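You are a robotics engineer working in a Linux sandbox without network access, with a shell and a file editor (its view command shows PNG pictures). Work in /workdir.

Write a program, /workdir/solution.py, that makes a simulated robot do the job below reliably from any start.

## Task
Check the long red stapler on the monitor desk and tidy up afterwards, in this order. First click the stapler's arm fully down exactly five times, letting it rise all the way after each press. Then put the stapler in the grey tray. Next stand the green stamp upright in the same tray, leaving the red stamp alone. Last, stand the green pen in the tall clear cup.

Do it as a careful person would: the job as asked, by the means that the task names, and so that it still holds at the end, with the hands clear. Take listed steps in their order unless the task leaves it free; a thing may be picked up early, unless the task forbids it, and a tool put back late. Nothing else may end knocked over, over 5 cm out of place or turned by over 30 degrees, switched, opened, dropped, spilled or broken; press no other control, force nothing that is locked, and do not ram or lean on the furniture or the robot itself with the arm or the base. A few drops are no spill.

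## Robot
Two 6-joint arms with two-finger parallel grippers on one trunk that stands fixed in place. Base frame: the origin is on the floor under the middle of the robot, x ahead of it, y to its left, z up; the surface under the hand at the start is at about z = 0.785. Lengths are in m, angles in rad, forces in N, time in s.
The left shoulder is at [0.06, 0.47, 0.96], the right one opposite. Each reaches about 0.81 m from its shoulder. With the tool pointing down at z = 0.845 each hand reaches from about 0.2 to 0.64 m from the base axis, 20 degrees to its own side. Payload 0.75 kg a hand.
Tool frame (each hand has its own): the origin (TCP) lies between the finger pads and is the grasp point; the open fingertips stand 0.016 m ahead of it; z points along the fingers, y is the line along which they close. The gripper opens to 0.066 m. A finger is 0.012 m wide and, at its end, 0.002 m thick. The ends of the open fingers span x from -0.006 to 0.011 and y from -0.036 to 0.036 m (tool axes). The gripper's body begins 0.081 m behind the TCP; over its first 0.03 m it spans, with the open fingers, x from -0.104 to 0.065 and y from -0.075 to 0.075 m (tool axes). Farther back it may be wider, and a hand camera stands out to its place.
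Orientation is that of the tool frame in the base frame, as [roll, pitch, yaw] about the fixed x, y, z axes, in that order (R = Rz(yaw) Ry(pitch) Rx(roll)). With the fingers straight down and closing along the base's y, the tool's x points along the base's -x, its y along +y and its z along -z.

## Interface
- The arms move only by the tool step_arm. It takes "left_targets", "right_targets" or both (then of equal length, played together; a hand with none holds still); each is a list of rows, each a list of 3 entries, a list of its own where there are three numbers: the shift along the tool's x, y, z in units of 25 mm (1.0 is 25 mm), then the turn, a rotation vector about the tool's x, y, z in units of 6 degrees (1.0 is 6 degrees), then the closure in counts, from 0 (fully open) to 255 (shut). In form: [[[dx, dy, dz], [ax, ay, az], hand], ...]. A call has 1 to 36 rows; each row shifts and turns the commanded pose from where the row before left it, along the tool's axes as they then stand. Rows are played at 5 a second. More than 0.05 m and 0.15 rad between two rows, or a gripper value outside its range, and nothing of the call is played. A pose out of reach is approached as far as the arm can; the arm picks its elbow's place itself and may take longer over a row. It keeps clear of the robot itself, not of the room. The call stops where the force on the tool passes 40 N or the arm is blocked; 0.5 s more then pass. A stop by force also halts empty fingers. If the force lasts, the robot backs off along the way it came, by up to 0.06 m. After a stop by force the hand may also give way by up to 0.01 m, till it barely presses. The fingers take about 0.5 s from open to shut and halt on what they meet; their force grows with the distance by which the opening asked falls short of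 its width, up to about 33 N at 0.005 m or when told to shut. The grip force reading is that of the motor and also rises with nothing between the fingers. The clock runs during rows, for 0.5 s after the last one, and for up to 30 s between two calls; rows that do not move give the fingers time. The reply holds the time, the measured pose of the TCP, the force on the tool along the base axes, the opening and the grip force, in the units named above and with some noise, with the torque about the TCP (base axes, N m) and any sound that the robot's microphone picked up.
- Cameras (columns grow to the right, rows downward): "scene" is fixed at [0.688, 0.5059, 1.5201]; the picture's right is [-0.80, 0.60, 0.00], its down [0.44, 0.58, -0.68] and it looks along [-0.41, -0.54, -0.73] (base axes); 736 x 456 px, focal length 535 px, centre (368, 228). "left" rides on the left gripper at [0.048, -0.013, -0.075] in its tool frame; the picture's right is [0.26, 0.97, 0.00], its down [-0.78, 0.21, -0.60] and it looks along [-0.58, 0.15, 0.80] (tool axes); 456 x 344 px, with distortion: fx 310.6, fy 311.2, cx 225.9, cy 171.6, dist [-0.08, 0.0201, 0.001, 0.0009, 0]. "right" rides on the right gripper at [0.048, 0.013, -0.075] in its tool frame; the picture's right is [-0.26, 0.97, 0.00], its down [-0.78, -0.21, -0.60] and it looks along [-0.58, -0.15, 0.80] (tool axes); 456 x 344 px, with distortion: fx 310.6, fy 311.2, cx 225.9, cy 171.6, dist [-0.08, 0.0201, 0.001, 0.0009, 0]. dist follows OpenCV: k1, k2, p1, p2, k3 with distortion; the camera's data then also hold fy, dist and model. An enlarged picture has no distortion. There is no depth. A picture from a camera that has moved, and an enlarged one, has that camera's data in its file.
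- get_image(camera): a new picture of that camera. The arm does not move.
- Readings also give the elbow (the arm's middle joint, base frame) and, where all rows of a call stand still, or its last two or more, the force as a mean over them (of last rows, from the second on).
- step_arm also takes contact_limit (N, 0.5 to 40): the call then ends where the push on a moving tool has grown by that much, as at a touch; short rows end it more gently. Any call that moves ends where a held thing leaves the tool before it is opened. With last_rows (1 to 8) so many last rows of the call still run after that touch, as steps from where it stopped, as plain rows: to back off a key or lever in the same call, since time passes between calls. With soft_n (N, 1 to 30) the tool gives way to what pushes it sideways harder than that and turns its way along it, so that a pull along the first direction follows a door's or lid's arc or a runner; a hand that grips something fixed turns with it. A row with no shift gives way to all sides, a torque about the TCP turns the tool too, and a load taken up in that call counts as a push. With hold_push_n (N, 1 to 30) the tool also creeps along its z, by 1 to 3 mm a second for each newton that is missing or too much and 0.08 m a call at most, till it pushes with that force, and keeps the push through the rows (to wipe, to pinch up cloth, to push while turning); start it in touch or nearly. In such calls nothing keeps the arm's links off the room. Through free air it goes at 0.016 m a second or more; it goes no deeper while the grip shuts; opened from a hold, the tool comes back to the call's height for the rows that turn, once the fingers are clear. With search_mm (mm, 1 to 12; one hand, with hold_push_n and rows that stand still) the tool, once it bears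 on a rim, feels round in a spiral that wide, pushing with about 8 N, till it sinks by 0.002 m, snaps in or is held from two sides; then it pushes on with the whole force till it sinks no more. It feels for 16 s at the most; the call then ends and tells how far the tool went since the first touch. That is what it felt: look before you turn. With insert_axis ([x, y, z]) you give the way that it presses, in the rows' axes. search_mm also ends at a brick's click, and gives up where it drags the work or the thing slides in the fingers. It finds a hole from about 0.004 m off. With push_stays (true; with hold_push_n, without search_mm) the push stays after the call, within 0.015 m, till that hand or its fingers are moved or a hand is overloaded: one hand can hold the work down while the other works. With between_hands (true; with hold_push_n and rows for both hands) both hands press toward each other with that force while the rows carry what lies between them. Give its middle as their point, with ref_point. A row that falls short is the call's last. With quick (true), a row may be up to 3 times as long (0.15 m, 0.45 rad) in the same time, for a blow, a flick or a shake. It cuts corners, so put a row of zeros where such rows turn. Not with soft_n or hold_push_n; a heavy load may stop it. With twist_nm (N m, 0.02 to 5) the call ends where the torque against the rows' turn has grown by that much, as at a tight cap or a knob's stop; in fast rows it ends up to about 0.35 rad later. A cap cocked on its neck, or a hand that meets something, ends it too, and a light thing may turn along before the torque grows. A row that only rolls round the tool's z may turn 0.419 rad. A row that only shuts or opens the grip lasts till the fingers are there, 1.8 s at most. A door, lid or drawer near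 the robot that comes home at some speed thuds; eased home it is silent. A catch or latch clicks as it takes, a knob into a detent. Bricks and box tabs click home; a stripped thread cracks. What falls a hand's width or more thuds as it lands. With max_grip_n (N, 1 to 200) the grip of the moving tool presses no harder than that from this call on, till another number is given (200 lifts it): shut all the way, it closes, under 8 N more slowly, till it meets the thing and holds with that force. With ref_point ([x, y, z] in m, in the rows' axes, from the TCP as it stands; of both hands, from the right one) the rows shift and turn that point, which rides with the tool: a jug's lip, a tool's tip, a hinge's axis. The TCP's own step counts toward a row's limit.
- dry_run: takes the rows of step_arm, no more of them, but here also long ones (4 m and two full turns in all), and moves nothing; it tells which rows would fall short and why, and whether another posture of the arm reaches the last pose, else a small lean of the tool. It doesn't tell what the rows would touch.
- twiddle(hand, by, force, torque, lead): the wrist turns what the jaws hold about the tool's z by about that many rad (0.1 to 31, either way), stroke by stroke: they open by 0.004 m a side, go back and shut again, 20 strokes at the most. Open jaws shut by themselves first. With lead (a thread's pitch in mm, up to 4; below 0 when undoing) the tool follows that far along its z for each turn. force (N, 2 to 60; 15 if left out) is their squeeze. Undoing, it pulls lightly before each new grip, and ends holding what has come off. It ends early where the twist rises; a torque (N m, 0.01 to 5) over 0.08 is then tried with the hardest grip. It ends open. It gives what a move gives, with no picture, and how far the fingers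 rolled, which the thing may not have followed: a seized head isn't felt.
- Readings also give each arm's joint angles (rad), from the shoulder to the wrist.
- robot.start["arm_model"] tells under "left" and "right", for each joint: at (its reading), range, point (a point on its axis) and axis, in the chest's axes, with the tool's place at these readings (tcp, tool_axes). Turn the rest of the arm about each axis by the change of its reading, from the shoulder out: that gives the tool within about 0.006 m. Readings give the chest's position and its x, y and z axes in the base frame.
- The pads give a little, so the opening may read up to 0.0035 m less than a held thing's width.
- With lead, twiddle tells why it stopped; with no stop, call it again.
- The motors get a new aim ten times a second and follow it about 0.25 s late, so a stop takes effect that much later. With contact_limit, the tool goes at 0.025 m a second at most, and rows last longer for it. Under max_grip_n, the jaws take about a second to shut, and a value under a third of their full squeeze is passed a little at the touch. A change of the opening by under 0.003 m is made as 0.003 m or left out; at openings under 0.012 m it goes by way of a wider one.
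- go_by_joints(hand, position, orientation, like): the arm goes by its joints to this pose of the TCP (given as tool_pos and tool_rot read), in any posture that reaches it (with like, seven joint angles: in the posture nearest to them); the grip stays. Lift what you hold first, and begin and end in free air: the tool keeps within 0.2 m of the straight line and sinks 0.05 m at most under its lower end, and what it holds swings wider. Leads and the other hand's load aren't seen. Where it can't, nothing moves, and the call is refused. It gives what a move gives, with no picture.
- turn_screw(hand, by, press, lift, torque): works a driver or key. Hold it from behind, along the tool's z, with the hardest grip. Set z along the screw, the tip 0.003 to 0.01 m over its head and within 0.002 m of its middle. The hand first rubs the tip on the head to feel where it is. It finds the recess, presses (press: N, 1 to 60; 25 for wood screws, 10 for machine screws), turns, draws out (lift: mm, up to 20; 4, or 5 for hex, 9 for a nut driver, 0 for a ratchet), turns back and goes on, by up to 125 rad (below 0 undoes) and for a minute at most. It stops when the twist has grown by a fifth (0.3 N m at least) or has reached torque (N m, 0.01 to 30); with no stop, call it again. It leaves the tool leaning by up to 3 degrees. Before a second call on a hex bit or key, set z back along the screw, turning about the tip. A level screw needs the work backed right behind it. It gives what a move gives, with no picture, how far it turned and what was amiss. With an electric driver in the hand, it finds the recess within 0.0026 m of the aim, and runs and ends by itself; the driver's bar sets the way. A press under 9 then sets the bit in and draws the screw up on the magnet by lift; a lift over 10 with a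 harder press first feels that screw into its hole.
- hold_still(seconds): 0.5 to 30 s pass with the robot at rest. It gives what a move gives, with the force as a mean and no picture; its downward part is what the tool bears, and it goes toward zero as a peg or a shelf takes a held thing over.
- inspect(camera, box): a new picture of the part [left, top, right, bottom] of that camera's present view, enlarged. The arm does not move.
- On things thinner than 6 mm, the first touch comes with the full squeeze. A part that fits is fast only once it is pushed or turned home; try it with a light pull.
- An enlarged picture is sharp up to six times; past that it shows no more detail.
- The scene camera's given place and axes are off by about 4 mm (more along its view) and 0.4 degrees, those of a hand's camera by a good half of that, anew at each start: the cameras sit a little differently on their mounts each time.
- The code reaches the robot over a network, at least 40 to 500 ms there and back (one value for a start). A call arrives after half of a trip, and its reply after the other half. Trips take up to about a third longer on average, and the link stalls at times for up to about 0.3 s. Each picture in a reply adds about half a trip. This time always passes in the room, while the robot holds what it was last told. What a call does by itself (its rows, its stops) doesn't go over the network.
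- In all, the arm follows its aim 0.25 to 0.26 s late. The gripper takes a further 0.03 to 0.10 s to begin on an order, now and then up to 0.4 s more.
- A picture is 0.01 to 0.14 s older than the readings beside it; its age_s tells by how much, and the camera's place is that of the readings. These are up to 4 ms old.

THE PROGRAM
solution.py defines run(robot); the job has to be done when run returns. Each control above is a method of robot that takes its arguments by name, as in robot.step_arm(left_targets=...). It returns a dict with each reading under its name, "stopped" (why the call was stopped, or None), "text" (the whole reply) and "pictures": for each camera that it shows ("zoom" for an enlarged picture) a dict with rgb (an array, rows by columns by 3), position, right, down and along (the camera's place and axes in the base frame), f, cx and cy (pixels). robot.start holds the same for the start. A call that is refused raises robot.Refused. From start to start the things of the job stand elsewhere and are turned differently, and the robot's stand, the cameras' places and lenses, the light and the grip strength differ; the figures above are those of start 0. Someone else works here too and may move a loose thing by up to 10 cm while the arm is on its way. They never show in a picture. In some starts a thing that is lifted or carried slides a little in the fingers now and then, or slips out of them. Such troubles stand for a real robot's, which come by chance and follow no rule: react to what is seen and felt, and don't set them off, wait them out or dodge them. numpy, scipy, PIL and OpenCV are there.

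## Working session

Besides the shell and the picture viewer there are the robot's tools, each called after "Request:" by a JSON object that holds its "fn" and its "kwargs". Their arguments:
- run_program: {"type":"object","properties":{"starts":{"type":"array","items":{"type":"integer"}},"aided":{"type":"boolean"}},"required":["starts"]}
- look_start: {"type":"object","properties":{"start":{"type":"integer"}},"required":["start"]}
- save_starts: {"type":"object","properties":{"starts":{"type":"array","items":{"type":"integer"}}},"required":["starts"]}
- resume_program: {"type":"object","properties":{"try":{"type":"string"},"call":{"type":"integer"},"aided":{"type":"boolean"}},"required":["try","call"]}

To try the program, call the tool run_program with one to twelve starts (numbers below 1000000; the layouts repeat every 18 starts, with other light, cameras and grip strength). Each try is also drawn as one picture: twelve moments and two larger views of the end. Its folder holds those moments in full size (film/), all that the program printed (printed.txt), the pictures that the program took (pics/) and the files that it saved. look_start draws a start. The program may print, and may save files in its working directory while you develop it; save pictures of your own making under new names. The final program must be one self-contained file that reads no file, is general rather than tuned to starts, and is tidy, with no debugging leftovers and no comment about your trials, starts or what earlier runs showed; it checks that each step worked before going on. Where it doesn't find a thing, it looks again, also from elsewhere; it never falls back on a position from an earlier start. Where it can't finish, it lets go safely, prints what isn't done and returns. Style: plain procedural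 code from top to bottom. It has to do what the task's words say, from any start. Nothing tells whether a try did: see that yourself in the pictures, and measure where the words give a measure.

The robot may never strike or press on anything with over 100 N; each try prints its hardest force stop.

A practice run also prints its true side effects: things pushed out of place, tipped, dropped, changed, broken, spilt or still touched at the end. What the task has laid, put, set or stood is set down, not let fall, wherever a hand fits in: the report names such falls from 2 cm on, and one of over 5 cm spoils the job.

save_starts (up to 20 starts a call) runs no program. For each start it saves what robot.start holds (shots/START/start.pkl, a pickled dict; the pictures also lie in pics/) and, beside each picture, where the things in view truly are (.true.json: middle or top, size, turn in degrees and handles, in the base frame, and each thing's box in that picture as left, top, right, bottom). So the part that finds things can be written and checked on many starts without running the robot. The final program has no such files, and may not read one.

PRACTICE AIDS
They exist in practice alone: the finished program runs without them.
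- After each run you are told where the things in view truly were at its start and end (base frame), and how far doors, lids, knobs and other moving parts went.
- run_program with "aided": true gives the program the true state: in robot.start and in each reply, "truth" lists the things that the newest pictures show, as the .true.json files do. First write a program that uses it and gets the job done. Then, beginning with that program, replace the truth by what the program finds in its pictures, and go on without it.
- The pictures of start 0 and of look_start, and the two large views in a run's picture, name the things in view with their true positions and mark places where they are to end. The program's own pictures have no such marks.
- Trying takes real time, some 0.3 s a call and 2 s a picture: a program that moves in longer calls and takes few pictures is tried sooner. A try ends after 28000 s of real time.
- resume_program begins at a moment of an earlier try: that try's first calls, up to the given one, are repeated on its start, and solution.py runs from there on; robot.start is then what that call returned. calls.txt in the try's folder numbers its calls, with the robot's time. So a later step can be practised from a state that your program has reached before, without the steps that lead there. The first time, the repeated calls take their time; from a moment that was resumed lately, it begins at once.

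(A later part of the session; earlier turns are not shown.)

```bash
cd /workdir && cat src/1_geometry.py
```

```text
"""Click the stapler five times, put it and the green stamp in the tray, stand the pen in the cup.

Simple solids are fitted to the outlines in the pictures. One Kalman filter holds the poses of the
things together with the errors of the cameras and of the arms' joints, so every look also
calibrates the robot. Grasps and routes are chosen by search, and each step is checked by sight or
by the readings before the next one begins.
"""
import itertools

import cv2
import numpy as np
from scipy.spatial import ConvexHull
from scipy.spatial.transform import Rotation

MM = 0.001
DEG = np.pi / 180
DESK = 0.785
UP = np.array([0.0, 0.0, 1.0])


# ---------------------------------------------------------------- geometry

def pose_of(position=(0, 0, 0), x=0.0, y=0.0, z=0.0):
    """A 4 x 4 pose from a position and turns about the fixed x, y and z axes."""
    pose = np.eye(4)
    pose[:3, :3] = Rotation.from_euler("xyz", [x, y, z]).as_matrix()
    pose[:3, 3] = position
    return pose


def placed(pose, points):
    """Points given in the axes of one or many poses, in the outer axes."""
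    return points @ np.swapaxes(pose[..., :3, :3], -1, -2) + pose[..., None, :3, 3]


def shifted(pose, shift):
    moved = np.array(pose)
    moved[..., :3, 3] += shift
    return moved


def nudged(pose, twist):
    """A pose shifted and turned about its own origin, along the outer axes."""
    moved = shifted(pose, twist[:3])
    moved[:3, :3] = Rotation.from_rotvec(twist[3:]).as_matrix() @ pose[:3, :3]
    return moved


def twist_between(a, b):
    turn = Rotation.from_matrix(b[:3, :3] @ a[:3, :3].T).as_rotvec()
    return np.r_[b[:3, 3] - a[:3, 3], turn]


def length(vectors):
    return np.linalg.norm(vectors, axis=-1)


def block(x, y, z, far_x=None, far_y=None):
    """The corners of a box given in mm, which may taper to another rectangle at its second z."""
    ends = zip(z, (x, far_x or x), (y, far_y or y))
    return np.array([(a, b, c) for c, xs, ys in ends for a in xs for b in ys]) * MM


def skin(corners, spacing):
    """Points spread over the faces of a block."""
    counts = [int(length(corners[7] - corners[7 - k]) / spacing) + 2 for k in (4, 2, 1)]
    grid = np.array(list(itertools.product(*[np.linspace(0, 1, n) for n in counts])))
    grid = grid[((grid == 0) | (grid == 1)).any(1)]
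    ends = np.array(list(itertools.product((0, 1), repeat=3)))
    return np.where(ends, grid[:, None], 1 - grid[:, None]).prod(2) @ corners


def rounded(balls, both_ends=False):
    """The hull of balls (x, y, z, radius in mm), mirrored in y and, if asked, in x."""
    balls = np.array(balls) * MM
    balls = np.r_[balls, balls * [1, -1, 1, 1]]
    if both_ends:
        balls = np.r_[balls, balls * [-1, 1, 1, 1]]
    height = np.linspace(-0.99, 0.99, 120)
    angle, radius = 2.39996 * np.arange(120), np.sqrt(1 - height ** 2)
    sphere = np.c_[radius * np.cos(angle), radius * np.sin(angle), height]
    points = (balls[:, None, :3] + balls[:, None, 3:] * sphere).reshape(-1, 3)
    return points[ConvexHull(points).vertices]


def ring(radius, height):
    angle = np.arange(32) * np.pi / 16
    return np.c_[radius * np.cos(angle), radius * np.sin(angle), np.full(32, height)] * MM


# ---------------------------------------------------------------- the things and the room

# Each thing is a list of convex parts, named by their look; the first part identifies it.
# The stapler's nose and the pen's tip point along +x.
STAMP_HANDLE = rounded([[15.8, 3.9, 61.7, 8], [15.8, 3.9, 37.5, 8]], True)
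STAMP_FOOT = rounded([[23.9, 11, 2.8, 3], [23.9, 11, 26.5, 3]], True)
PARTS = {
    "stapler": [("red", rounded([[-62.8, 7.5, 34.5, 9.7], [-21.1, 10.4, 44.8, 7.7],
                                 [16.8, 8.4, 48.8, 10.1], [45.1, 8.8, 50.3, 8.7],
                                 [58.4, 6.8, 50.6, 9.2], [60.8, 2.3, 49.7, 8.1]])),
                ("dark", rounded([[69.5, 9, 5, 5.3], [64.2, 13.7, 4.5, 5.3]], True))],
    "green stamp": [("green", STAMP_HANDLE), ("dark", STAMP_FOOT)],
    "red stamp": [("red", STAMP_HANDLE), ("dark", STAMP_FOOT)],
    "pen": [("green", rounded([[-58.3, 0, 0, 4.6], [14.5, 0, 0, 4.9]])),
            ("dark", rounded([[24, 0, 0, 5.2], [50, 0, 0, 5]]))],
    "tray": [("dark", block((-97.5, 97.5), (-77.5, 77.5), (0, 22)))],
    "cup": [("clear", np.r_[ring(16, 0), ring(19.5, 85)])],
    "monitor": [("dark", block((0, 0.5), (0, 200), (137, 257), (17, 17.5)))],
}
FINGER_END = np.array([[-1, 0, 16], [8.8, 0, 16], [-3.5, 2, 16], [8.6, 2, 16],
                       [-16.7, 4, -30], [20.7, 10.4, -30], [17.8, 21.7, -30]]) * MM

# Blocks to keep clear of. The monitor's origin lies on the desk under its screen's lower right
# corner; it also places the clutter behind it and the hot tester to its right.
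STAMP_BLOCKS = [block((-27, 27), (-14, 14), (0, 30)), block((-24, 24), (-12, 12), (30, 70))]
BLOCKS = {
    "stapler": [block((-75, 0), (-19, 19), (0, 55)), block((0, 75), (-19, 19), (0, 60))],
    "green stamp": STAMP_BLOCKS,
    "red stamp": STAMP_BLOCKS,
    "pen": [block((-71, 71), (-5, 5), (-5, 5))],
    "tray": [block((-100, 100), y, (0, 22)) for y in ((-80, -74), (74, 80))]
            + [block(x, (-80, 80), (0, 22)) for x in ((-100, -94), (94, 100))],
    "cup": [block((-19, 19), (-19, 19), (0, 85))],
    "monitor": [block((-8, 60), (-12, 770), (115, 260)), block((12, 110), (-12, 770), (260, 570)),
                block((5, 300), (-330, 600), (0, 40)), block((-260, 140), (-850, -515), (0, 110)),
                block((-160, 100), (-760, -570), (110, 620))],
}
DESK_EDGE = -0.378
PLATFORM = block((-250, 180), (-620, 620), (750, 840))
TRAY_FLOOR = 3 * MM
TRAY_INSIDE = np.array([0.094, 0.074])


# ---------------------------------------------------------------- the arms

SIDE = {"left": 1, "right": -1}
OTHER = {"left": "right", "right": "left"}
UPPER_ARM, FOREARM, HAND, CRANK = 0.3058, 0.3, 0.1997, 0.196
OPEN = 0.066
# Joint ranges that stay off the stops, the stretched elbow and the straight wrist.
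LOWEST = np.array([-2.0, -1.5, 0.48, -2.6, 0.22, -2.95])
HIGHEST = np.array([2.0, 1.17, 2.75, 2.6, 2.13, 2.95])
FINGER = [block((-4, 9), (0, 3), (16, -30), (-19, 23), (2, 23)),
          block((-19, 23), (2, 23), (-30, -45), (-27, 30), (0, 33)),
          block((-27, 30), (0, 33), (-45, -81))]
PALM = [block((-28, 32), (-77, 77), (-79, -112)), block((-106, -50), (-24, 24), (-80, -130)),
        block((36, 66), (-24, 24), (-74, -100)), block((-32, 32), (-32, 32), (-112, -235))]
LINK = block((-34, 34), (-34, 34), (-30, 320))


def shoulder(hand):
    return np.array([0.06, 0.47 * SIDE[hand], 0.96])


def link_poses(hand, joints):
    """The poses of upper arm, forearm and tool for one or many sets of six joint angles."""
    q = np.atleast_2d(joints)
    upper = Rotation.from_euler("ZY", np.c_[q[:, 0], q[:, 1] + CRANK])
    fore = Rotation.from_euler("ZY", np.c_[q[:, 0], q[:, 1] + q[:, 2]])
    tool = fore * Rotation.from_euler("ZYZ", q[:, 3:])
    poses = np.tile(np.eye(4), (3, len(q), 1, 1))
    poses[:, :, :3, :3] = [turn.as_matrix() for turn in (upper, fore, tool)]
    poses[0, :, :3, 3] = shoulder(hand)
    poses[1, :, :3, 3] = poses[0, :, :3, 3] + UPPER_ARM * poses[0, :, :3, 2]
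    poses[2, :, :3, 3] = poses[1, :, :3, 3] + FOREARM * poses[1, :, :3, 2] + HAND * poses[2, :, :3, 2]
    return poses if np.ndim(joints) > 1 else poses[:, 0]


def solve_joints(hand, tools):
    """The joint angles for one or many tool poses; the elbow comes out straight where too far."""
    poses = tools.reshape(-1, 4, 4)
    wrist = poses[:, :3, 3] - HAND * poses[:, :3, 2] - shoulder(hand)
    waist = np.arctan2(wrist[:, 1], wrist[:, 0])
    cosine = (length(wrist) ** 2 - UPPER_ARM ** 2 - FOREARM ** 2) / (2 * UPPER_ARM * FOREARM)
    bend = np.arccos(np.clip(cosine, -1, 1))
    lean = np.arctan2(length(wrist[:, :2]), wrist[:, 2]) - np.arctan2(
        FOREARM * np.sin(bend), UPPER_ARM + FOREARM * np.cos(bend))
    fore = Rotation.from_euler("ZY", np.c_[waist, lean + bend]).as_matrix()
    rest = np.swapaxes(fore, 1, 2) @ poses[:, :3, :3]
    joints = np.c_[waist, lean - CRANK, bend + CRANK, np.arctan2(rest[:, 1, 2], rest[:, 0, 2]),
                   np.arccos(np.clip(rest[:, 2, 2], -1, 1)), np.arctan2(rest[:, 2, 1], -rest[:, 2, 0])]
    return joints.reshape(tools.shape[:-2] + (6,))


def both_fingers(points, width):
    return [(points + [0, width / 2, 0]) * [1, side, 1] for side in (1, -1)]


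def hand_blocks(width):
    return [corners for part in FINGER for corners in both_fingers(part, width)] + PALM


# ---------------------------------------------------------------- what the program knows

# The filter's entries with their first uncertainties. The things' own entries are set when found.
CAMERA_DOUBT = {"mount": [2 * MM] * 3 + [0.2 * DEG] * 3, "base": [3 * MM, 3 * MM, 1.5 * MM],
                "zeros": np.array([0.9, 0.35, 0.5, 2.8, 1.6, 2.3]) * DEG,
                "play": np.array([0.08, 0.1, 0.15, 0.2, 0.3, 0.2]) * DEG}
DOUBT = {"scene": [3.5 * MM] * 3 + [0.3 * DEG] * 3,
         **{(hand, key): doubt for hand in SIDE for key, doubt in CAMERA_DOUBT.items()},
         **{name: [1.0] * 6 for name in PARTS}}
SLOT = {key: slice(end - len(DOUBT[key]), end)
        for key, end in zip(DOUBT, np.cumsum([len(doubt) for doubt in DOUBT.values()]))}
RESTING = np.array([15 * MM, 15 * MM, 0.3 * MM, 0.15 * DEG, 0.15 * DEG, 6 * DEG])
ASKEW = np.array([12 * MM] * 3 + [12 * DEG] * 3)

now = {}      # the robot, its last reply, the filter's mean and covariance
where = {}    # the poses of the things that have been found
arms = {}     # for each hand: commanded pose, opening, friction lags and what it holds


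def read_tool(hand):
    reply = now["reply"]
    return pose_of(reply[hand + "_tool_pos"], *reply[hand + "_tool_rot"])


def joint_error(hand, mean=None):
    mean = now["mean"] if mean is None else mean
    return mean[SLOT[hand, "zeros"]] + mean[SLOT[hand, "play"]]


def true_joints(hand):
    return solve_joints(hand, read_tool(hand)) + joint_error(hand)


def true_links(hand, joints):
    return shifted(link_poses(hand, joints), now["mean"][SLOT[hand, "base"]])


def true_tool(hand):
    return true_links(hand, true_joints(hand))[2]


def joints_for(hand, tools):
    return solve_joints(hand, shifted(tools, -now["mean"][SLOT[hand, "base"]]))


def opening(hand):
    return now["reply"][hand + "_gripper_width"]


def arm_blocks(hand):
    """An arm as it stands, as (pose, corners) pairs."""
    upper, fore, tool = true_links(hand, true_joints(hand))
    return [(upper, LINK), (fore, LINK)] + [(tool, corners) for corners in hand_blocks(opening(hand))]


def believe(name, pose, doubt):
    """Take a thing to be at this pose, forgetting where it was."""
    slot = SLOT[name]
    where[name] = pose
    now["cov"][slot, :] = now["cov"][:, slot] = 0
    now["cov"][slot, slot] = np.diag(np.square(doubt))


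def loosen(key, doubt):
    now["cov"][SLOT[key], SLOT[key]] += np.diag(np.square(doubt))


def within(name, points):
    """Points in a thing's own axes."""
    return placed(np.linalg.inv(where[name]), np.atleast_2d(points))


def middle(name):
    return placed(where[name], PARTS[name][0][1]).mean(0)


def floor_under(point):
    in_tray = "tray" in where and (np.abs(within("tray", point)[0, :2]) < TRAY_INSIDE).all()
    return DESK + TRAY_FLOOR * in_tray
```

```bash
cd /workdir && cat src/2_vision.py
```

```text
# ---------------------------------------------------------------- pictures

PICTURE_SIZE = {"scene": (736, 456), "left": (456, 344), "right": (456, 344)}
SAMPLES = 64


def look_maps(rgb):
    """How red, green, dark or dimmed each pixel is, balanced on the white desk."""
    image = rgb.astype(np.float32) + 1
    grey = image.mean(2)
    pale = (np.ptp(image, axis=2) < 0.35 * grey) & (image.max(2) < 245)
    pale = pale if pale.sum() > 100 else grey > 0
    white = np.median(image[pale & (grey >= np.percentile(grey[pale], 65))], axis=0)
    red, green, blue = cv2.split(cv2.GaussianBlur(image / white, (0, 0), 0.7))
    light = (red + green + blue) / 3
    return {"red": np.maximum(red - np.maximum(green, blue), 0) / 0.5,
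            "green": np.maximum(green - np.maximum(red, blue), 0) / 0.2,
            "dark": -np.sqrt(np.minimum(light, 1.2)) / 0.45,
            "clear": -np.log(light) / 0.2, "light": light}


def view_of(camera, picture):
    """A picture with its camera's data and a mask of what the arms hide."""
    pose = pose_of(picture["position"])
    axes = np.c_[picture["right"], picture["down"], picture["along"]]
    pose[:3, :3] = Rotation.from_matrix(axes).as_matrix()
    view = {"camera": camera, "given": pose, "f": picture["f"], "rgb": picture["rgb"],
            "centre": np.array([picture["cx"], picture["cy"]]), "maps": look_maps(picture["rgb"])}
    if camera in SIDE:
        view["joints"] = solve_joints(camera, read_tool(camera))
        view["mount"] = np.linalg.inv(read_tool(camera)) @ pose
    eye = camera_pose(view, now["mean"])
    blocks = [pair for hand in SIDE for pair in arm_blocks(hand)[:8 if hand == camera else None]]
    if camera in SIDE:
        blocks = arm_blocks(camera)[2:8] + arm_blocks(OTHER[camera])
    elif "monitor" in where:
        blocks += [(where["monitor"], corners) for corners in BLOCKS["monitor"][:2]]
    hidden = np.zeros(view["rgb"].shape[:2], np.uint8)
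    for base, corners in blocks:
        pixels, depth = project(view, eye, placed(base, skin(corners, 0.02)))
        if (depth > 0.004).sum() > 2:
            hull = cv2.convexHull(np.clip(pixels[depth > 0.004], -3e4, 3e4).astype(np.int32))
            cv2.fillConvexPoly(hidden, hull, 1)
    view["hidden"] = cv2.dilate(hidden, np.ones((5, 5)))
    return view


def take_view(camera, point=None, span=0.2):
    """A new picture: the whole view, or an enlarged part some `span` high around a point."""
    size = np.array(PICTURE_SIZE[camera])
    box = np.r_[0, 0, size]
    if point is not None:
        whole = now["whole"][camera]
        if camera in SIDE:
            whole = dict(whole, joints=solve_joints(camera, read_tool(camera)))
        pixels, depth = project(whole, camera_pose(whole, now["mean"]), point[None])
        if depth[0] > 0.02:
            half = size / 2 * np.clip(span * whole["f"] / depth[0] / size[1], 1 / 6, 1)
            centre = np.clip(pixels[0], half, size - half)
            box = np.r_[centre - half, centre + half]
    reply = now["robot"].inspect(camera=camera, box=[int(round(edge)) for edge in box])
    view = view_of(camera, reply["pictures"]["zoom"])
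    if point is None:
        now["whole"][camera] = view
    return view


def camera_pose(view, mean):
    camera = view["camera"]
    if camera == "scene":
        return nudged(view["given"], mean[SLOT["scene"]])
    tool = link_poses(camera, view["joints"] + joint_error(camera, mean))[2]
    return shifted(tool, mean[SLOT[camera, "base"]]) @ nudged(view["mount"], mean[SLOT[camera, "mount"]])


def camera_slopes(view, mean):
    """How the camera shifts and turns with each entry of the filter."""
    camera, pose = view["camera"], camera_pose(view, mean)
    slopes = np.zeros((6, len(mean)))
    for key in ["scene"] if camera == "scene" else [(camera, key) for key in CAMERA_DOUBT]:
        for i in range(SLOT[key].start, SLOT[key].stop):
            slopes[:, i] = twist_between(pose, camera_pose(view, mean + 1e-5 * np.eye(len(mean))[i])) / 1e-5
    return slopes


def project(view, eye, points):
    local = (points - eye[:3, 3]) @ eye[:3, :3]
    return local[:, :2] / np.maximum(local[:, 2:], 1e-4) * view["f"] + view["centre"], local[:, 2]


def sample(image, pixels, outside=None):
    """An image read at a 2-D array of pixels; beyond its border it is `outside` or runs on."""
    pixels = np.clip(pixels, -3e4, 3e4).astype(np.float32)
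    if outside is None:
        return cv2.remap(image, pixels, None, cv2.INTER_LINEAR, borderMode=cv2.BORDER_REPLICATE)
    return cv2.remap(image, pixels, None, cv2.INTER_NEAREST, borderValue=outside)


# ---------------------------------------------------------------- outlines

def outline(view, eye, points):
    """Samples along a convex part's outline, as dense at its ends as along its sides."""
    pixels, depth = project(view, eye, points)
    size = view["hidden"].shape[::-1]
    if depth.min() < 0.015 or (pixels.max(0) < 0).any() or (pixels.min(0) > size).any():
        return None
    first = cv2.convexHull(pixels.astype(np.float32), returnPoints=False)[:, 0]
    second = np.roll(first, -1)
    run = pixels[second] - pixels[first]
    normals = np.c_[run[:, 1], -run[:, 0]] / length(run)[:, None]
    bend = np.arccos(np.clip((normals * np.roll(normals, 1, 0)).sum(1), -1, 1))
    lead = length(run) / (length(run) + np.roll(length(run), 1))
    share = length(run) / length(run).sum() + (bend * lead + np.roll(bend * (1 - lead), -1)) / (3 * np.pi)
    marks = np.interp((np.arange(SAMPLES) + 0.5) / SAMPLES, np.r_[0, np.cumsum(share)] / share.sum(),
                      np.arange(len(first) + 1))
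    edge, part = marks.astype(int), (marks % 1)[:, None]
    spots = points[first[edge]] * (1 - part) + points[second[edge]] * part
    pixel, far = project(view, eye, spots)
    flat = np.c_[normals[edge], -(normals[edge] * (pixel - view["centre"])).sum(1) / view["f"]]
    return {"spots": spots, "pixels": pixel, "normals": normals[edge], "scale": view["f"] / far.mean(),
            "pull": view["f"] / far[:, None] * flat @ eye[:3, :3].T,
            "polygon": pixels[first].round().astype(np.int32)}


def contrast(view, look, line, shifts, gap, hidden):
    """For each shift in pixels: how clearly the part shows inside its outline and not outside."""
    pixels = line["pixels"] + shifts[:, None]
    inner, outer = pixels - gap * line["normals"], pixels + gap * line["normals"]
    step = sample(view["maps"][look], inner) - sample(view["maps"][look], outer)
    if look == "clear":
        step = np.where(step > 3, -0.4, step)
    usable = (sample(hidden, inner, 1) | sample(hidden, outer, 1)) == 0
    return (np.clip(step / 0.4, -1, 1) * usable).mean(1)


def find_edges(view, look, line, reach, hidden):
    """Per sample: the way to the best edge along the normal, and whether it shows or could show."""
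    offsets = np.arange(-reach - 1.5, reach + 1.51, 0.5)
    pixels = line["pixels"][:, None] + line["normals"][:, None] * offsets[:, None]
    blocked = sample(hidden, pixels, 1) > 0
    profile = sample(view["maps"][look], pixels)
    steps = (profile[:, :-6] - profile[:, 6:]) * ~(blocked[:, :-6] | blocked[:, 6:])
    steps = 3 * np.abs(steps) if look == "clear" else steps
    ways, rows = offsets[3:-3], np.arange(len(steps))
    best = np.argmax(np.minimum(steps, 0.6) * (1 - 0.5 * (ways / (reach + 1)) ** 2) + 0.05 * steps, 1)
    peak = np.maximum(steps - 0.5 * steps[rows, best, None], 0) * (np.abs(ways - ways[best, None]) <= 2)
    miss = (peak * ways).sum(1) / (peak.sum(1) + 1e-9) + 0.4
    visible = ~blocked[:, np.abs(offsets) <= 3].any(1)
    if look in ("dark", "clear"):
        visible &= sample(view["maps"]["light"], pixels)[:, offsets > 0].max(1) > 0.42
    return miss, visible & (steps[rows, best] > 0.15), visible


def outlines(view, eye, poses):
    """The parts in view, nearest first, each with a mask of what lies in front of it."""
    cover = view["hidden"].copy()
    order = sorted(poses, key=lambda name: length(poses[name][:3, 3] - eye[:3, 3]) + (name == "tray"))
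    for name in order:
        for index, (look, points) in enumerate(PARTS[name]):
            line = outline(view, eye, placed(poses[name], points))
            if line is not None:
                yield name, index, look, line, cover
                if look != "clear":
                    cv2.fillConvexPoly(cover, line["polygon"], 1)


def grid_of(radius, count):
    steps = np.linspace(-radius, radius, count)
    return np.stack(np.meshgrid(steps, steps), -1).reshape(-1, 2)


# ---------------------------------------------------------------- fitting

def robust_step(rows, misses, spreads, weights, prior, offset):
    """A least-squares step that discounts outliers; also gives its information matrix."""
    step = np.zeros(len(prior))
    for _ in range(5):
        weight = weights / (spreads ** 2 + (misses - rows @ step) ** 2)
        information = prior + rows.T @ (rows * weight[:, None])
        step = np.linalg.solve(information, rows.T @ (weight * misses) - prior @ offset)
    return step, information


def fit(views, names):
    """Fit the filter to the named things' outlines, without keeping the result.

    Gives the change of the filter, its information matrix, and for each thing how much of its
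    outline could be seen and how much of that was met.
    """
    prior = information = np.linalg.inv(now["cov"])
    change = np.zeros(len(prior))
    slopes = [camera_slopes(view, now["mean"]) for view in views]
    for sweep in range(8):
        poses = {name: nudged(pose, change[SLOT[name]]) for name, pose in where.items()}
        found, counts = [], {name: [] for name in names}
        for view, slope in zip(views, slopes):
            eye = camera_pose(view, now["mean"] + change)
            for name, index, look, line, cover in outlines(view, eye, poses):
                if name not in names:
                    continue
                pull, spots, scale = line["pull"], line["spots"], line["scale"]
                rows = -np.c_[pull, np.cross(spots - eye[:3, 3], pull)] @ slope
                rows[:, SLOT[name]] = np.c_[pull, np.cross(spots - poses[name][:3, 3], pull)]
                doubt = min(np.sqrt(((rows @ now["cov"]) * rows).sum(1).max()), 0.02 * scale, 25)
                tolerance = max(1.3, (2.0 if name in ("tray", "monitor") else 1.2) * MM * scale)
                reach = max(2.5 * doubt * 0.55 ** sweep, 2 * tolerance)
                miss, shows, visible = find_edges(view, look, line, round(reach), cover)
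                if sweep == 0 and reach > 8:
                    shifts = grid_of(reach, 25)
                    score = contrast(view, look, line, shifts, reach / 12 + 1, cover)
                    miss = line["normals"] @ shifts[np.argmax(score - 0.1 * (length(shifts) / reach) ** 2)]
                    shows, reach = np.full(SAMPLES, index == 0 and score.max() > 0.25), reach / 2
                weight = np.full(SAMPLES, 0.08 if name in ("tray", "monitor") or index else 0.2)
                found.append((rows[shows], miss[shows], np.full(shows.sum(), reach / 4), weight[shows]))
                counts[name].append((index, visible.mean(), (shows & (np.abs(miss) < tolerance)).mean()))
        if found:
            step, information = robust_step(*map(np.concatenate, zip(*found)), prior, change)
            change = change + step
    grades = {}
    for name, parts in counts.items():
        main = np.array([part[1:] for part in parts if part[0] == 0] or [(0, 0)])
        grades[name] = {"seen": main[:, 0].max(), "met": main[:, 1].sum() / max(main[:, 0].sum(), 1e-6),
                        "score": sum(2 * met - seen for _, seen, met in parts)}
    return change, information, grades


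def verdict(name, grade):
    """True where a thing is seen in its place, False where it is seen not to be, else None."""
    least_seen, least_met = {"monitor": (0.25, 0.8), "cup": (0.6, 0.68), "tray": (0.4, 0.7)}.get(name, (0.45, 0.7))
    if grade["seen"] < least_seen:
        return None
    return True if grade["met"] >= least_met else False if grade["met"] < 0.5 else None


def measure(views):
    """Update the filter with these pictures; gives the verdict on each thing."""
    for name in where:
        loosen(name, RESTING * [0.015, 0.015, 0, 0, 0, 0.02] * (name != "monitor"))
    names, verdicts = list(where), dict.fromkeys(where)
    while names:
        change, information, grades = fit(views, names)
        verdicts.update({name: verdict(name, grades[name]) for name in names})
        wrong = [name for name in names if grades[name]["seen"] > 0 and grades[name]["met"] < 0.62]
        if not wrong:
            now["cov"] = np.linalg.inv(information)
            for name in where:
                where[name] = nudged(where[name], change[SLOT[name]])
            now["mean"][:SLOT["stapler"].start] += change[:SLOT["stapler"].start]
            break
        names.remove(min(wrong, key=lambda name: grades[name]["met"]))
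    return verdicts


def measure_fingers(view):
    """Find how the hand's camera sits on its mount from the open fingers in its picture."""
    hand, slot = view["camera"], SLOT[view["camera"], "mount"]
    prior, mount = np.diag(1 / np.square(CAMERA_DOUBT["mount"])), np.zeros(6)
    nothing = np.zeros_like(view["hidden"])
    for reach in (30, 20, 12, 8, 5, 3, 3):
        eye, found = nudged(view["mount"], mount), []
        for finger in both_fingers(FINGER_END, OPEN):
            line = outline(view, eye, finger)
            miss, shows, _ = find_edges(view, "dark", line, reach, nothing)
            shows &= line["spots"][:, 2] > -0.012
            rows = -np.c_[line["pull"], np.cross(line["spots"] - eye[:3, 3], line["pull"])]
            found.append((rows[shows], miss[shows], np.full(shows.sum(), reach / 3), np.full(shows.sum(), 0.2)))
        rows, misses, spreads, weights = map(np.concatenate, zip(*found))
        step, information = robust_step(rows, misses, spreads, weights, prior, mount)
        mount += step
    if (np.abs(misses) < 1.2).sum() >= max(24, 0.8 * len(misses)):
        now["mean"][slot] = mount
        now["cov"][slot, slot] = np.linalg.inv(information) + 0.04 * np.linalg.inv(prior)


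# ---------------------------------------------------------------- searching a picture

def resting_poses(name, fallen):
    """How a thing can lie at the desk's origin: as usual, or fallen over."""
    if not fallen:
        return [pose_of([0, 0, 5 * MM * (name == "pen")])]
    if name == "stapler":
        return [pose_of([0, side * 0.03, 0.019], x=side * 90 * DEG) for side in (1, -1)]
    if name == "green stamp":
        return [pose_of([0, 0.035, 0.014], x=90 * DEG), pose_of([-0.035, 0, 0.027], y=90 * DEG)]
    return []


def candidates(view, name, fallen=False):
    """Poses anywhere on the desk at which a thing stands out in a picture, best first."""
    eye = camera_pose(view, now["mean"])
    cover = view["hidden"].copy()
    for other, _, look, line, _ in outlines(view, eye, where):
        if other not in (name, "tray", "cup") or (other == "tray" and name in ("cup", "monitor")):
            cv2.fillConvexPoly(cover, line["polygon"], 1)
    look, points = PARTS[name][0]
    turns = {"cup": [0], "monitor": [0], "tray": range(0, 180, 6)}.get(name, range(0, 360, 10))
    offsets = grid_of(0.025, {"cup": 21, "tray": 9}.get(name, 13))
    least = {"dark": -1.8, "clear": -9}.get(look, 0.3)
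    marked = ((view["maps"][look] > least) & (cover == 0)).astype(np.uint8)
    distance = cv2.distanceTransform(1 - marked, cv2.DIST_L2, 3)
    cells = itertools.product(np.arange(0.18, 0.76, 0.05), np.arange(-0.4, 0.45, 0.05))
    found = []
    for cell, rest in itertools.product(cells, resting_poses(name, fallen)):
        centre = placed(pose_of([*cell, DESK]) @ rest, points).mean(0)
        pixels, depth = project(view, eye, centre + np.c_[np.r_[[[0, 0]], offsets], np.zeros(len(offsets) + 1)])
        scale = view["f"] / depth[0]
        if depth[0] < 0.05 or sample(distance, pixels[None, 1:], 1e6).min() > 0.012 * scale:
            continue
        for turn in turns:
            pose = pose_of([*cell, DESK], z=turn * DEG) @ rest
            score = np.zeros(len(offsets))
            for index, (part_look, part) in enumerate(PARTS[name]):
                line = outline(view, eye, placed(pose, part))
                if line is None or (index and score.max() < 0.25):
                    break
                gap = max(1.5, (7 if name == "tray" else 3) * MM * scale)
                score += contrast(view, part_look, line, pixels[1:] - pixels[0], gap, cover) / (1 + index)
            if score.max() > 0.2:
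                pose = shifted(pose, np.r_[offsets[score.argmax()], 0])
                found.append((score.max(), shifted(pose, UP * (floor_under(pose[:3, 3]) - DESK))))
    distinct = []
    for _, pose in sorted(found, key=lambda pair: -pair[0])[:300]:
        apart = [twist_between(pose, other) for other in distinct]
        if all(length(twist[:3]) > 0.025 or length(twist[3:]) > 35 * DEG for twist in apart):
            distinct.append(pose)
    return distinct[:6]


def adopt(name, poses, doubt, views):
    """Fit a thing from each of these poses and keep the best fit, if the pictures bear it out."""
    before, cov, tried = where.get(name), now["cov"].copy(), []
    for pose in poses:
        believe(name, pose, doubt)
        change, _, grades = fit(views, [name])
        if verdict(name, grades[name]):
            tried.append((grades[name]["score"], len(tried), nudged(pose, change[SLOT[name]])))
    if tried:
        believe(name, max(tried)[2], doubt)
        if measure(views)[name]:
            return True
    else:
        now["cov"] = cov
    where.pop(name, None)
    if before is not None:
        where[name] = before
    return False


def search(view, name, fallen=False):
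    """Look for a thing all over a picture, and check the likely places in enlarged pictures."""
    poses = candidates(view, name, fallen)
    doubt = RESTING * [1, 1, 1, 1, 1, 0.2 if name == "monitor" else 1]
    for _ in range(2):
        if not poses:
            break
        near = [length(pose[:3, 3] - poses[0][:3, 3]) < 0.06 for pose in poses]
        points = placed(poses[0], PARTS[name][0][1])
        close = take_view(view["camera"], points.mean(0), length(np.ptp(points, axis=0)) + 0.07)
        if adopt(name, list(itertools.compress(poses, near)), doubt, [close]):
            return True
        poses = [pose for pose, tried in zip(poses, near) if not tried]
    return False
```

```bash
cd /workdir && cat dev/lib.py dev/dbg.py dev/t7.py dev/base.py dev/sheet.py; ls dev runs shots; cat shots/0/pics/*scene*.true.json 2>/dev/null | head -150
```

```text
import sys,pickle,glob,json,time
src=''.join(open(f).read() for f in sorted(glob.glob('/workdir/src/[1-9]_*.py')))
exec(compile(src,'solution','exec'))
np.set_printoptions(precision=4,suppress=True,linewidth=200)
exec(open('/workdir/dev/dbg.py').read())
def reset(start):
    d=np.concatenate([np.array(v) for v in DOUBT.values()]);now.clear();where.clear()
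    now.update(reply=start,mean=np.zeros(len(d)),cov=np.diag(d**2),whole={})
TN={'stapler':'stapler','green stamp':'passed stamp','red stamp':'reject stamp','pen':'pen','tray':'scrap tray','cup':'tall sample cup'}
def true_poses(things):
    out={}
    for n,N in TN.items():
        for t in things:
            if t['name']==N and 'centre' in t: out[n]=pose_of([*t['centre'][:2],DESK+0.005*(n=='pen')],z=(t['yaw']+180*(n=='stapler'))*DEG)
    return out
def draw(view,poses=None,sc=1):
    im=cv2.resize(view['rgb'],None,fx=sc,fy=sc,interpolation=cv2.INTER_CUBIC).copy();eye=camera_pose(view,now['mean'])
    for c in cv2.findContours(cv2.resize(view['hidden'],None,fx=sc,fy=sc),1,1)[0]:cv2.polylines(im,[c],True,(0,120,255),1)
    for n,X in (poses or where).items():
        for k,P in PARTS[n]:
            px,d=project(view,eye,placed(X,P))
            if d.min()>0.015:cv2.polylines(im,[np.round(((cv2.convexHull(px.astype(np.float32))+.5)*sc-.5)*16).astype(np.int32)],True,(255,255,0),1,cv2.LINE_AA,4)
    return im
def perr(n,T):
    t=twist_between(T,where[n]);a=t[5]/DEG
    if n in('tray','green stamp','red stamp'):a=(np.arctan2(where[n][1,0],where[n][0,0])-np.arctan2(T[1,0],T[0,0]))/DEG;a=(a+90)%180-90
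    return '%s %.1f %.1f %.1f|%.0f'%(n,*(t[:3]*1e3),0 if n=='cup' else a)
from lib import *
# overview search on all saved starts
for s in range(18):
    st=pickle.load(open(f'shots/{s}/start.pkl','rb'));reset(st)
    tp=true_poses(sum([json.load(open(f'shots/{s}/pics/000_{c}.true.json'))['things'] for c in('scene','left','right')],[]))
    v=view_of('scene',st['pictures']['scene']);line=[];t0=time.time()
    for n in ['stapler','green stamp','tray','pen','red stamp','cup']:
        c=candidates(v,n);rank=[i for i,p in enumerate(c) if n in tp and length(p[:2,3]-tp[n][:2,3])<0.03]
        ok=adopt(n,[p for p in c if length(p[:3,3]-c[0][:3,3])<0.06],RESTING,[v]) if c else None
        line.append((perr(n,tp[n]) if n in tp else n+' ?') if ok else '%s FAIL rank%s/%d'%(n,rank[:1],len(c)))
    print(s,'%.0fs'%(time.time()-t0),'; '.join(line))
import pickle, time
import numpy as np, cv2
from scipy.spatial.transform import Rotation as Rot
np.set_printoptions(precision=4, suppress=True, linewidth=200)
def pose(r,h):
    return np.array(r[h+'_tool_pos']), Rot.from_euler('xyz', r[h+'_tool_rot']).as_matrix()
def proj(c,P):
    P=np.atleast_2d(P)-c['position']; z=P@c['along']; x=P@c['right']/z; y=P@c['down']/z
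    if 'dist' in c:
        k1,k2,p1,p2,k3=c['dist']; r2=x*x+y*y; s=1+k1*r2+k2*r2*r2
        x,y=x*s+2*p1*x*y+p2*(r2+2*x*x), y*s+p1*(r2+2*y*y)+2*p2*x*y
    return np.c_[c['f']*x+c['cx'], c.get('fy',c['f'])*y+c['cy']]
def rows_to(p0,R0,p1,R1,grip,step=0.025,astep=0.12,nmin=1):
    w=Rot.from_matrix(R0.T@R1).as_rotvec()
    n=int(max(nmin,np.ceil(np.linalg.norm(p1-p0)/step),np.ceil(np.linalg.norm(w)/astep)))
    rows=[];R=R0.copy();dR=Rot.from_rotvec(w/n).as_matrix()
    for i in range(n):
        rows.append([(R.T@(p1-p0)/n/0.025).tolist(),(w/n/np.radians(6)).tolist(),grip]);R=R@dR
    return rows
def toolR(az,tilt,roll=0):
    # fingers lean by tilt toward azimuth az
    return (Rot.from_euler('z',az,degrees=True)*Rot.from_euler('y',-tilt,degrees=True)).as_matrix()@np.diag([-1.,1,-1])@Rot.from_euler('z',roll,degrees=True).as_matrix()
J=[0,1,3,4,5,6]
def fk(m,q,jac=False):
    R=np.eye(3);t=np.zeros(3);ax=[];pt=[]
    for i,j in enumerate(J):
        a=np.array(m['axis'][j]);a=a/np.linalg.norm(a);p=np.array(m['point'][j])
        ax.append(R@a);pt.append(R@p+t)
        Q=Rot.from_rotvec(a*(q[i]-m['at'][j])).as_matrix()
        t=t+R@(p-Q@p);R=R@Q
    p=R@np.array(m['tcp'])+t; T=R@Rot.from_matrix(np.array(m['tool_axes']).T).as_matrix()
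    if jac: return p+[0,0,0.96],T,np.array([np.r_[np.cross(a,p-c),a] for a,c in zip(ax,pt)]).T
    return p+[0,0,0.96],T
def ik(m,p,R,q):
    q=np.array(q,float)
    for _ in range(50):
        a,A,Jm=fk(m,q,True);e=np.r_[p-a,Rot.from_matrix(R@A.T).as_rotvec()]
        if np.abs(e).max()<1e-6:break
        d=np.linalg.solve(Jm.T@Jm+1e-5*np.eye(6),Jm.T@e);q+=d*min(1,0.3/np.abs(d).max())
    return q
def joints(r,h): return np.array(r[h+'_joint angles'])[J]
CMD={};G={'left':0,'right':0};RB=[None]
def init(robot):
    RB[0]=robot
    for h in G: CMD[h]=pose(robot.start,h)
def go(h,p,R=None,grip=None,step=0.025,astep=0.12,still=0,**kw):
    p=np.array(p,float);R=CMD[h][1] if R is None else R
    if grip is not None:G[h]=grip
    rows=rows_to(*CMD[h],p,R,G[h],step,astep)+[[[0,0,0],[0,0,0],G[h]]]*still
    for i in range(0,len(rows),36): r=RB[0].step_arm(**{h+'_targets':rows[i:i+36]},**kw)
    CMD[h]=(p,R);return r
def tr(r,n):
    for t in r['truth']:
        if t['name']==n and 'centre' in t:return t
def extra(r):
    return [l for l in r['text'].split('\n') if not l.startswith(('left_','right_','chest','clock','right joints','left joints'))]
def show(tag,r,h):
    m=RB[0].start['arm_model'][h];p,R=pose(r,h);q=joints(r,h)
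    print(tag,'t',r['clock'],'p',p,'p-cmd mm',np.round((p-CMD[h][0])*1e3,1),'dq deg',np.round(np.degrees(q-ik(m,*CMD[h],q)),2),'F',r.get(h+'_mean force',r[h+'_wrist_force']),'w',r[h+'_gripper_width'],r[h+'_grasp_force'],r['stopped'] or '',extra(r) or '')
import sys,glob,numpy as np,cv2
# sheet.py out cols width files...
out,cols,w=sys.argv[1],int(sys.argv[2]),int(sys.argv[3])
ims=[]
for f in sys.argv[4:]:
    a=cv2.imread(f); a=cv2.resize(a,(w,int(round(a.shape[0]*w/a.shape[1]))),interpolation=cv2.INTER_AREA if w<a.shape[1] else cv2.INTER_CUBIC)
    cv2.putText(a,f.split('/')[-1][:-4],(3,12),0,0.4,(0,255,255),1); ims.append(a)
h=max(a.shape[0] for a in ims); rows=-(-len(ims)//cols)
S=np.zeros((rows*h,cols*w,3),np.uint8)
for i,a in enumerate(ims): S[i//cols*h:i//cols*h+a.shape[0],i%cols*w:(i%cols+1)*w]=a
cv2.imwrite(out,S)
dev:
X.pkl
base.py
camfit.pkl
camfit2.pkl
dbg.py
exp1.py
exp2.py
exp3.py
exp4.py
fitshape.py
lib.py
s.png
s2.png
scenes0.png
scenes1.png
scenes2.png
sheet.py
t1.py
t2.py
t3.py
t4.py
t5.py
t6.py
t7.py
vis.py

runs:
002_start2
003_start2
004_start2
005_start0
005_start1
005_start11
005_start14
005_start5
005_start8

shots:
0
1
10
11
12
13
14
15
16
17
2
3
4
5
6
7
8
9
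{"time_s": 0.0, "things": [{"name": "stapler arm", "centre": [0.43, 0.045, 0.826], "handles": [[0.47, 0.055, 0.841]], "moves": "turns", "axis": [-0.25, 0.97, 0.0], "pivot": [0.374, 0.03, 0.809], "now": -0.0, "shut_open": [0.0, 9.0], "box": [287, 253, 356, 315]}, {"name": "stapler", "centre": [0.431, 0.045, 0.801], "size": [0.15, 0.038, 0.032], "yaw": -166.0, "tilt": 0, "foot_top_z": [0.785, 0.817], "box": [286, 267, 357, 330]}, {"name": "scrap tray", "top": [0.316, -0.136, 0.788], "size": [0.184, 0.144], "yaw": 102.0}, {"name": "passed stamp", "centre": [0.56, 0.03, 0.82], "size": [0.054, 0.028, 0.07], "yaw": -90.0, "tilt": 0, "foot_top_z": [0.785, 0.855], "box": [230, 295, 265, 346]}, {"name": "pen", "centre": [0.431, 0.227, 0.79], "size": [0.142, 0.012, 0.01], "yaw": -89.0, "tilt": 0, "foot_top_z": [0.785, 0.795], "box": [361, 343, 424, 413]}, {"name": "tall sample cup", "centre": [0.383, 0.149, 0.828], "size": [0.04, 0.038, 0.085], "yaw": -108.0, "tilt": 0, "foot_top_z": [0.785, 0.87], "box": [372, 282, 399, 333]}, {"name": "scrap tray", "centre": [0.316, -0.136, 0.796], "size": [0.2, 0.16, 0.022], "yaw": 102.0, "tilt": 0, "foot_top_z": [0.785, 0.807], "box": [253, 156, 387, 255]}, {"name": "computer power button", "centre": [0.627, 0.235, 0.914], "handles": [[0.624, 0.235, 0.915]], "moves": "slides", "axis": [0.99, 0.0, -0.14], "now": -0.0, "shut_open": [0.0, 0.004], "box": [261, 418, 271, 429]}, {"name": "reject stamp", "centre": [0.53, 0.3, 0.82], "size": [0.054, 0.028, 0.07], "yaw": -90.0, "tilt": 0, "foot_top_z": [0.785, 0.855], "box": [348, 422, 385, 456]}]}
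```

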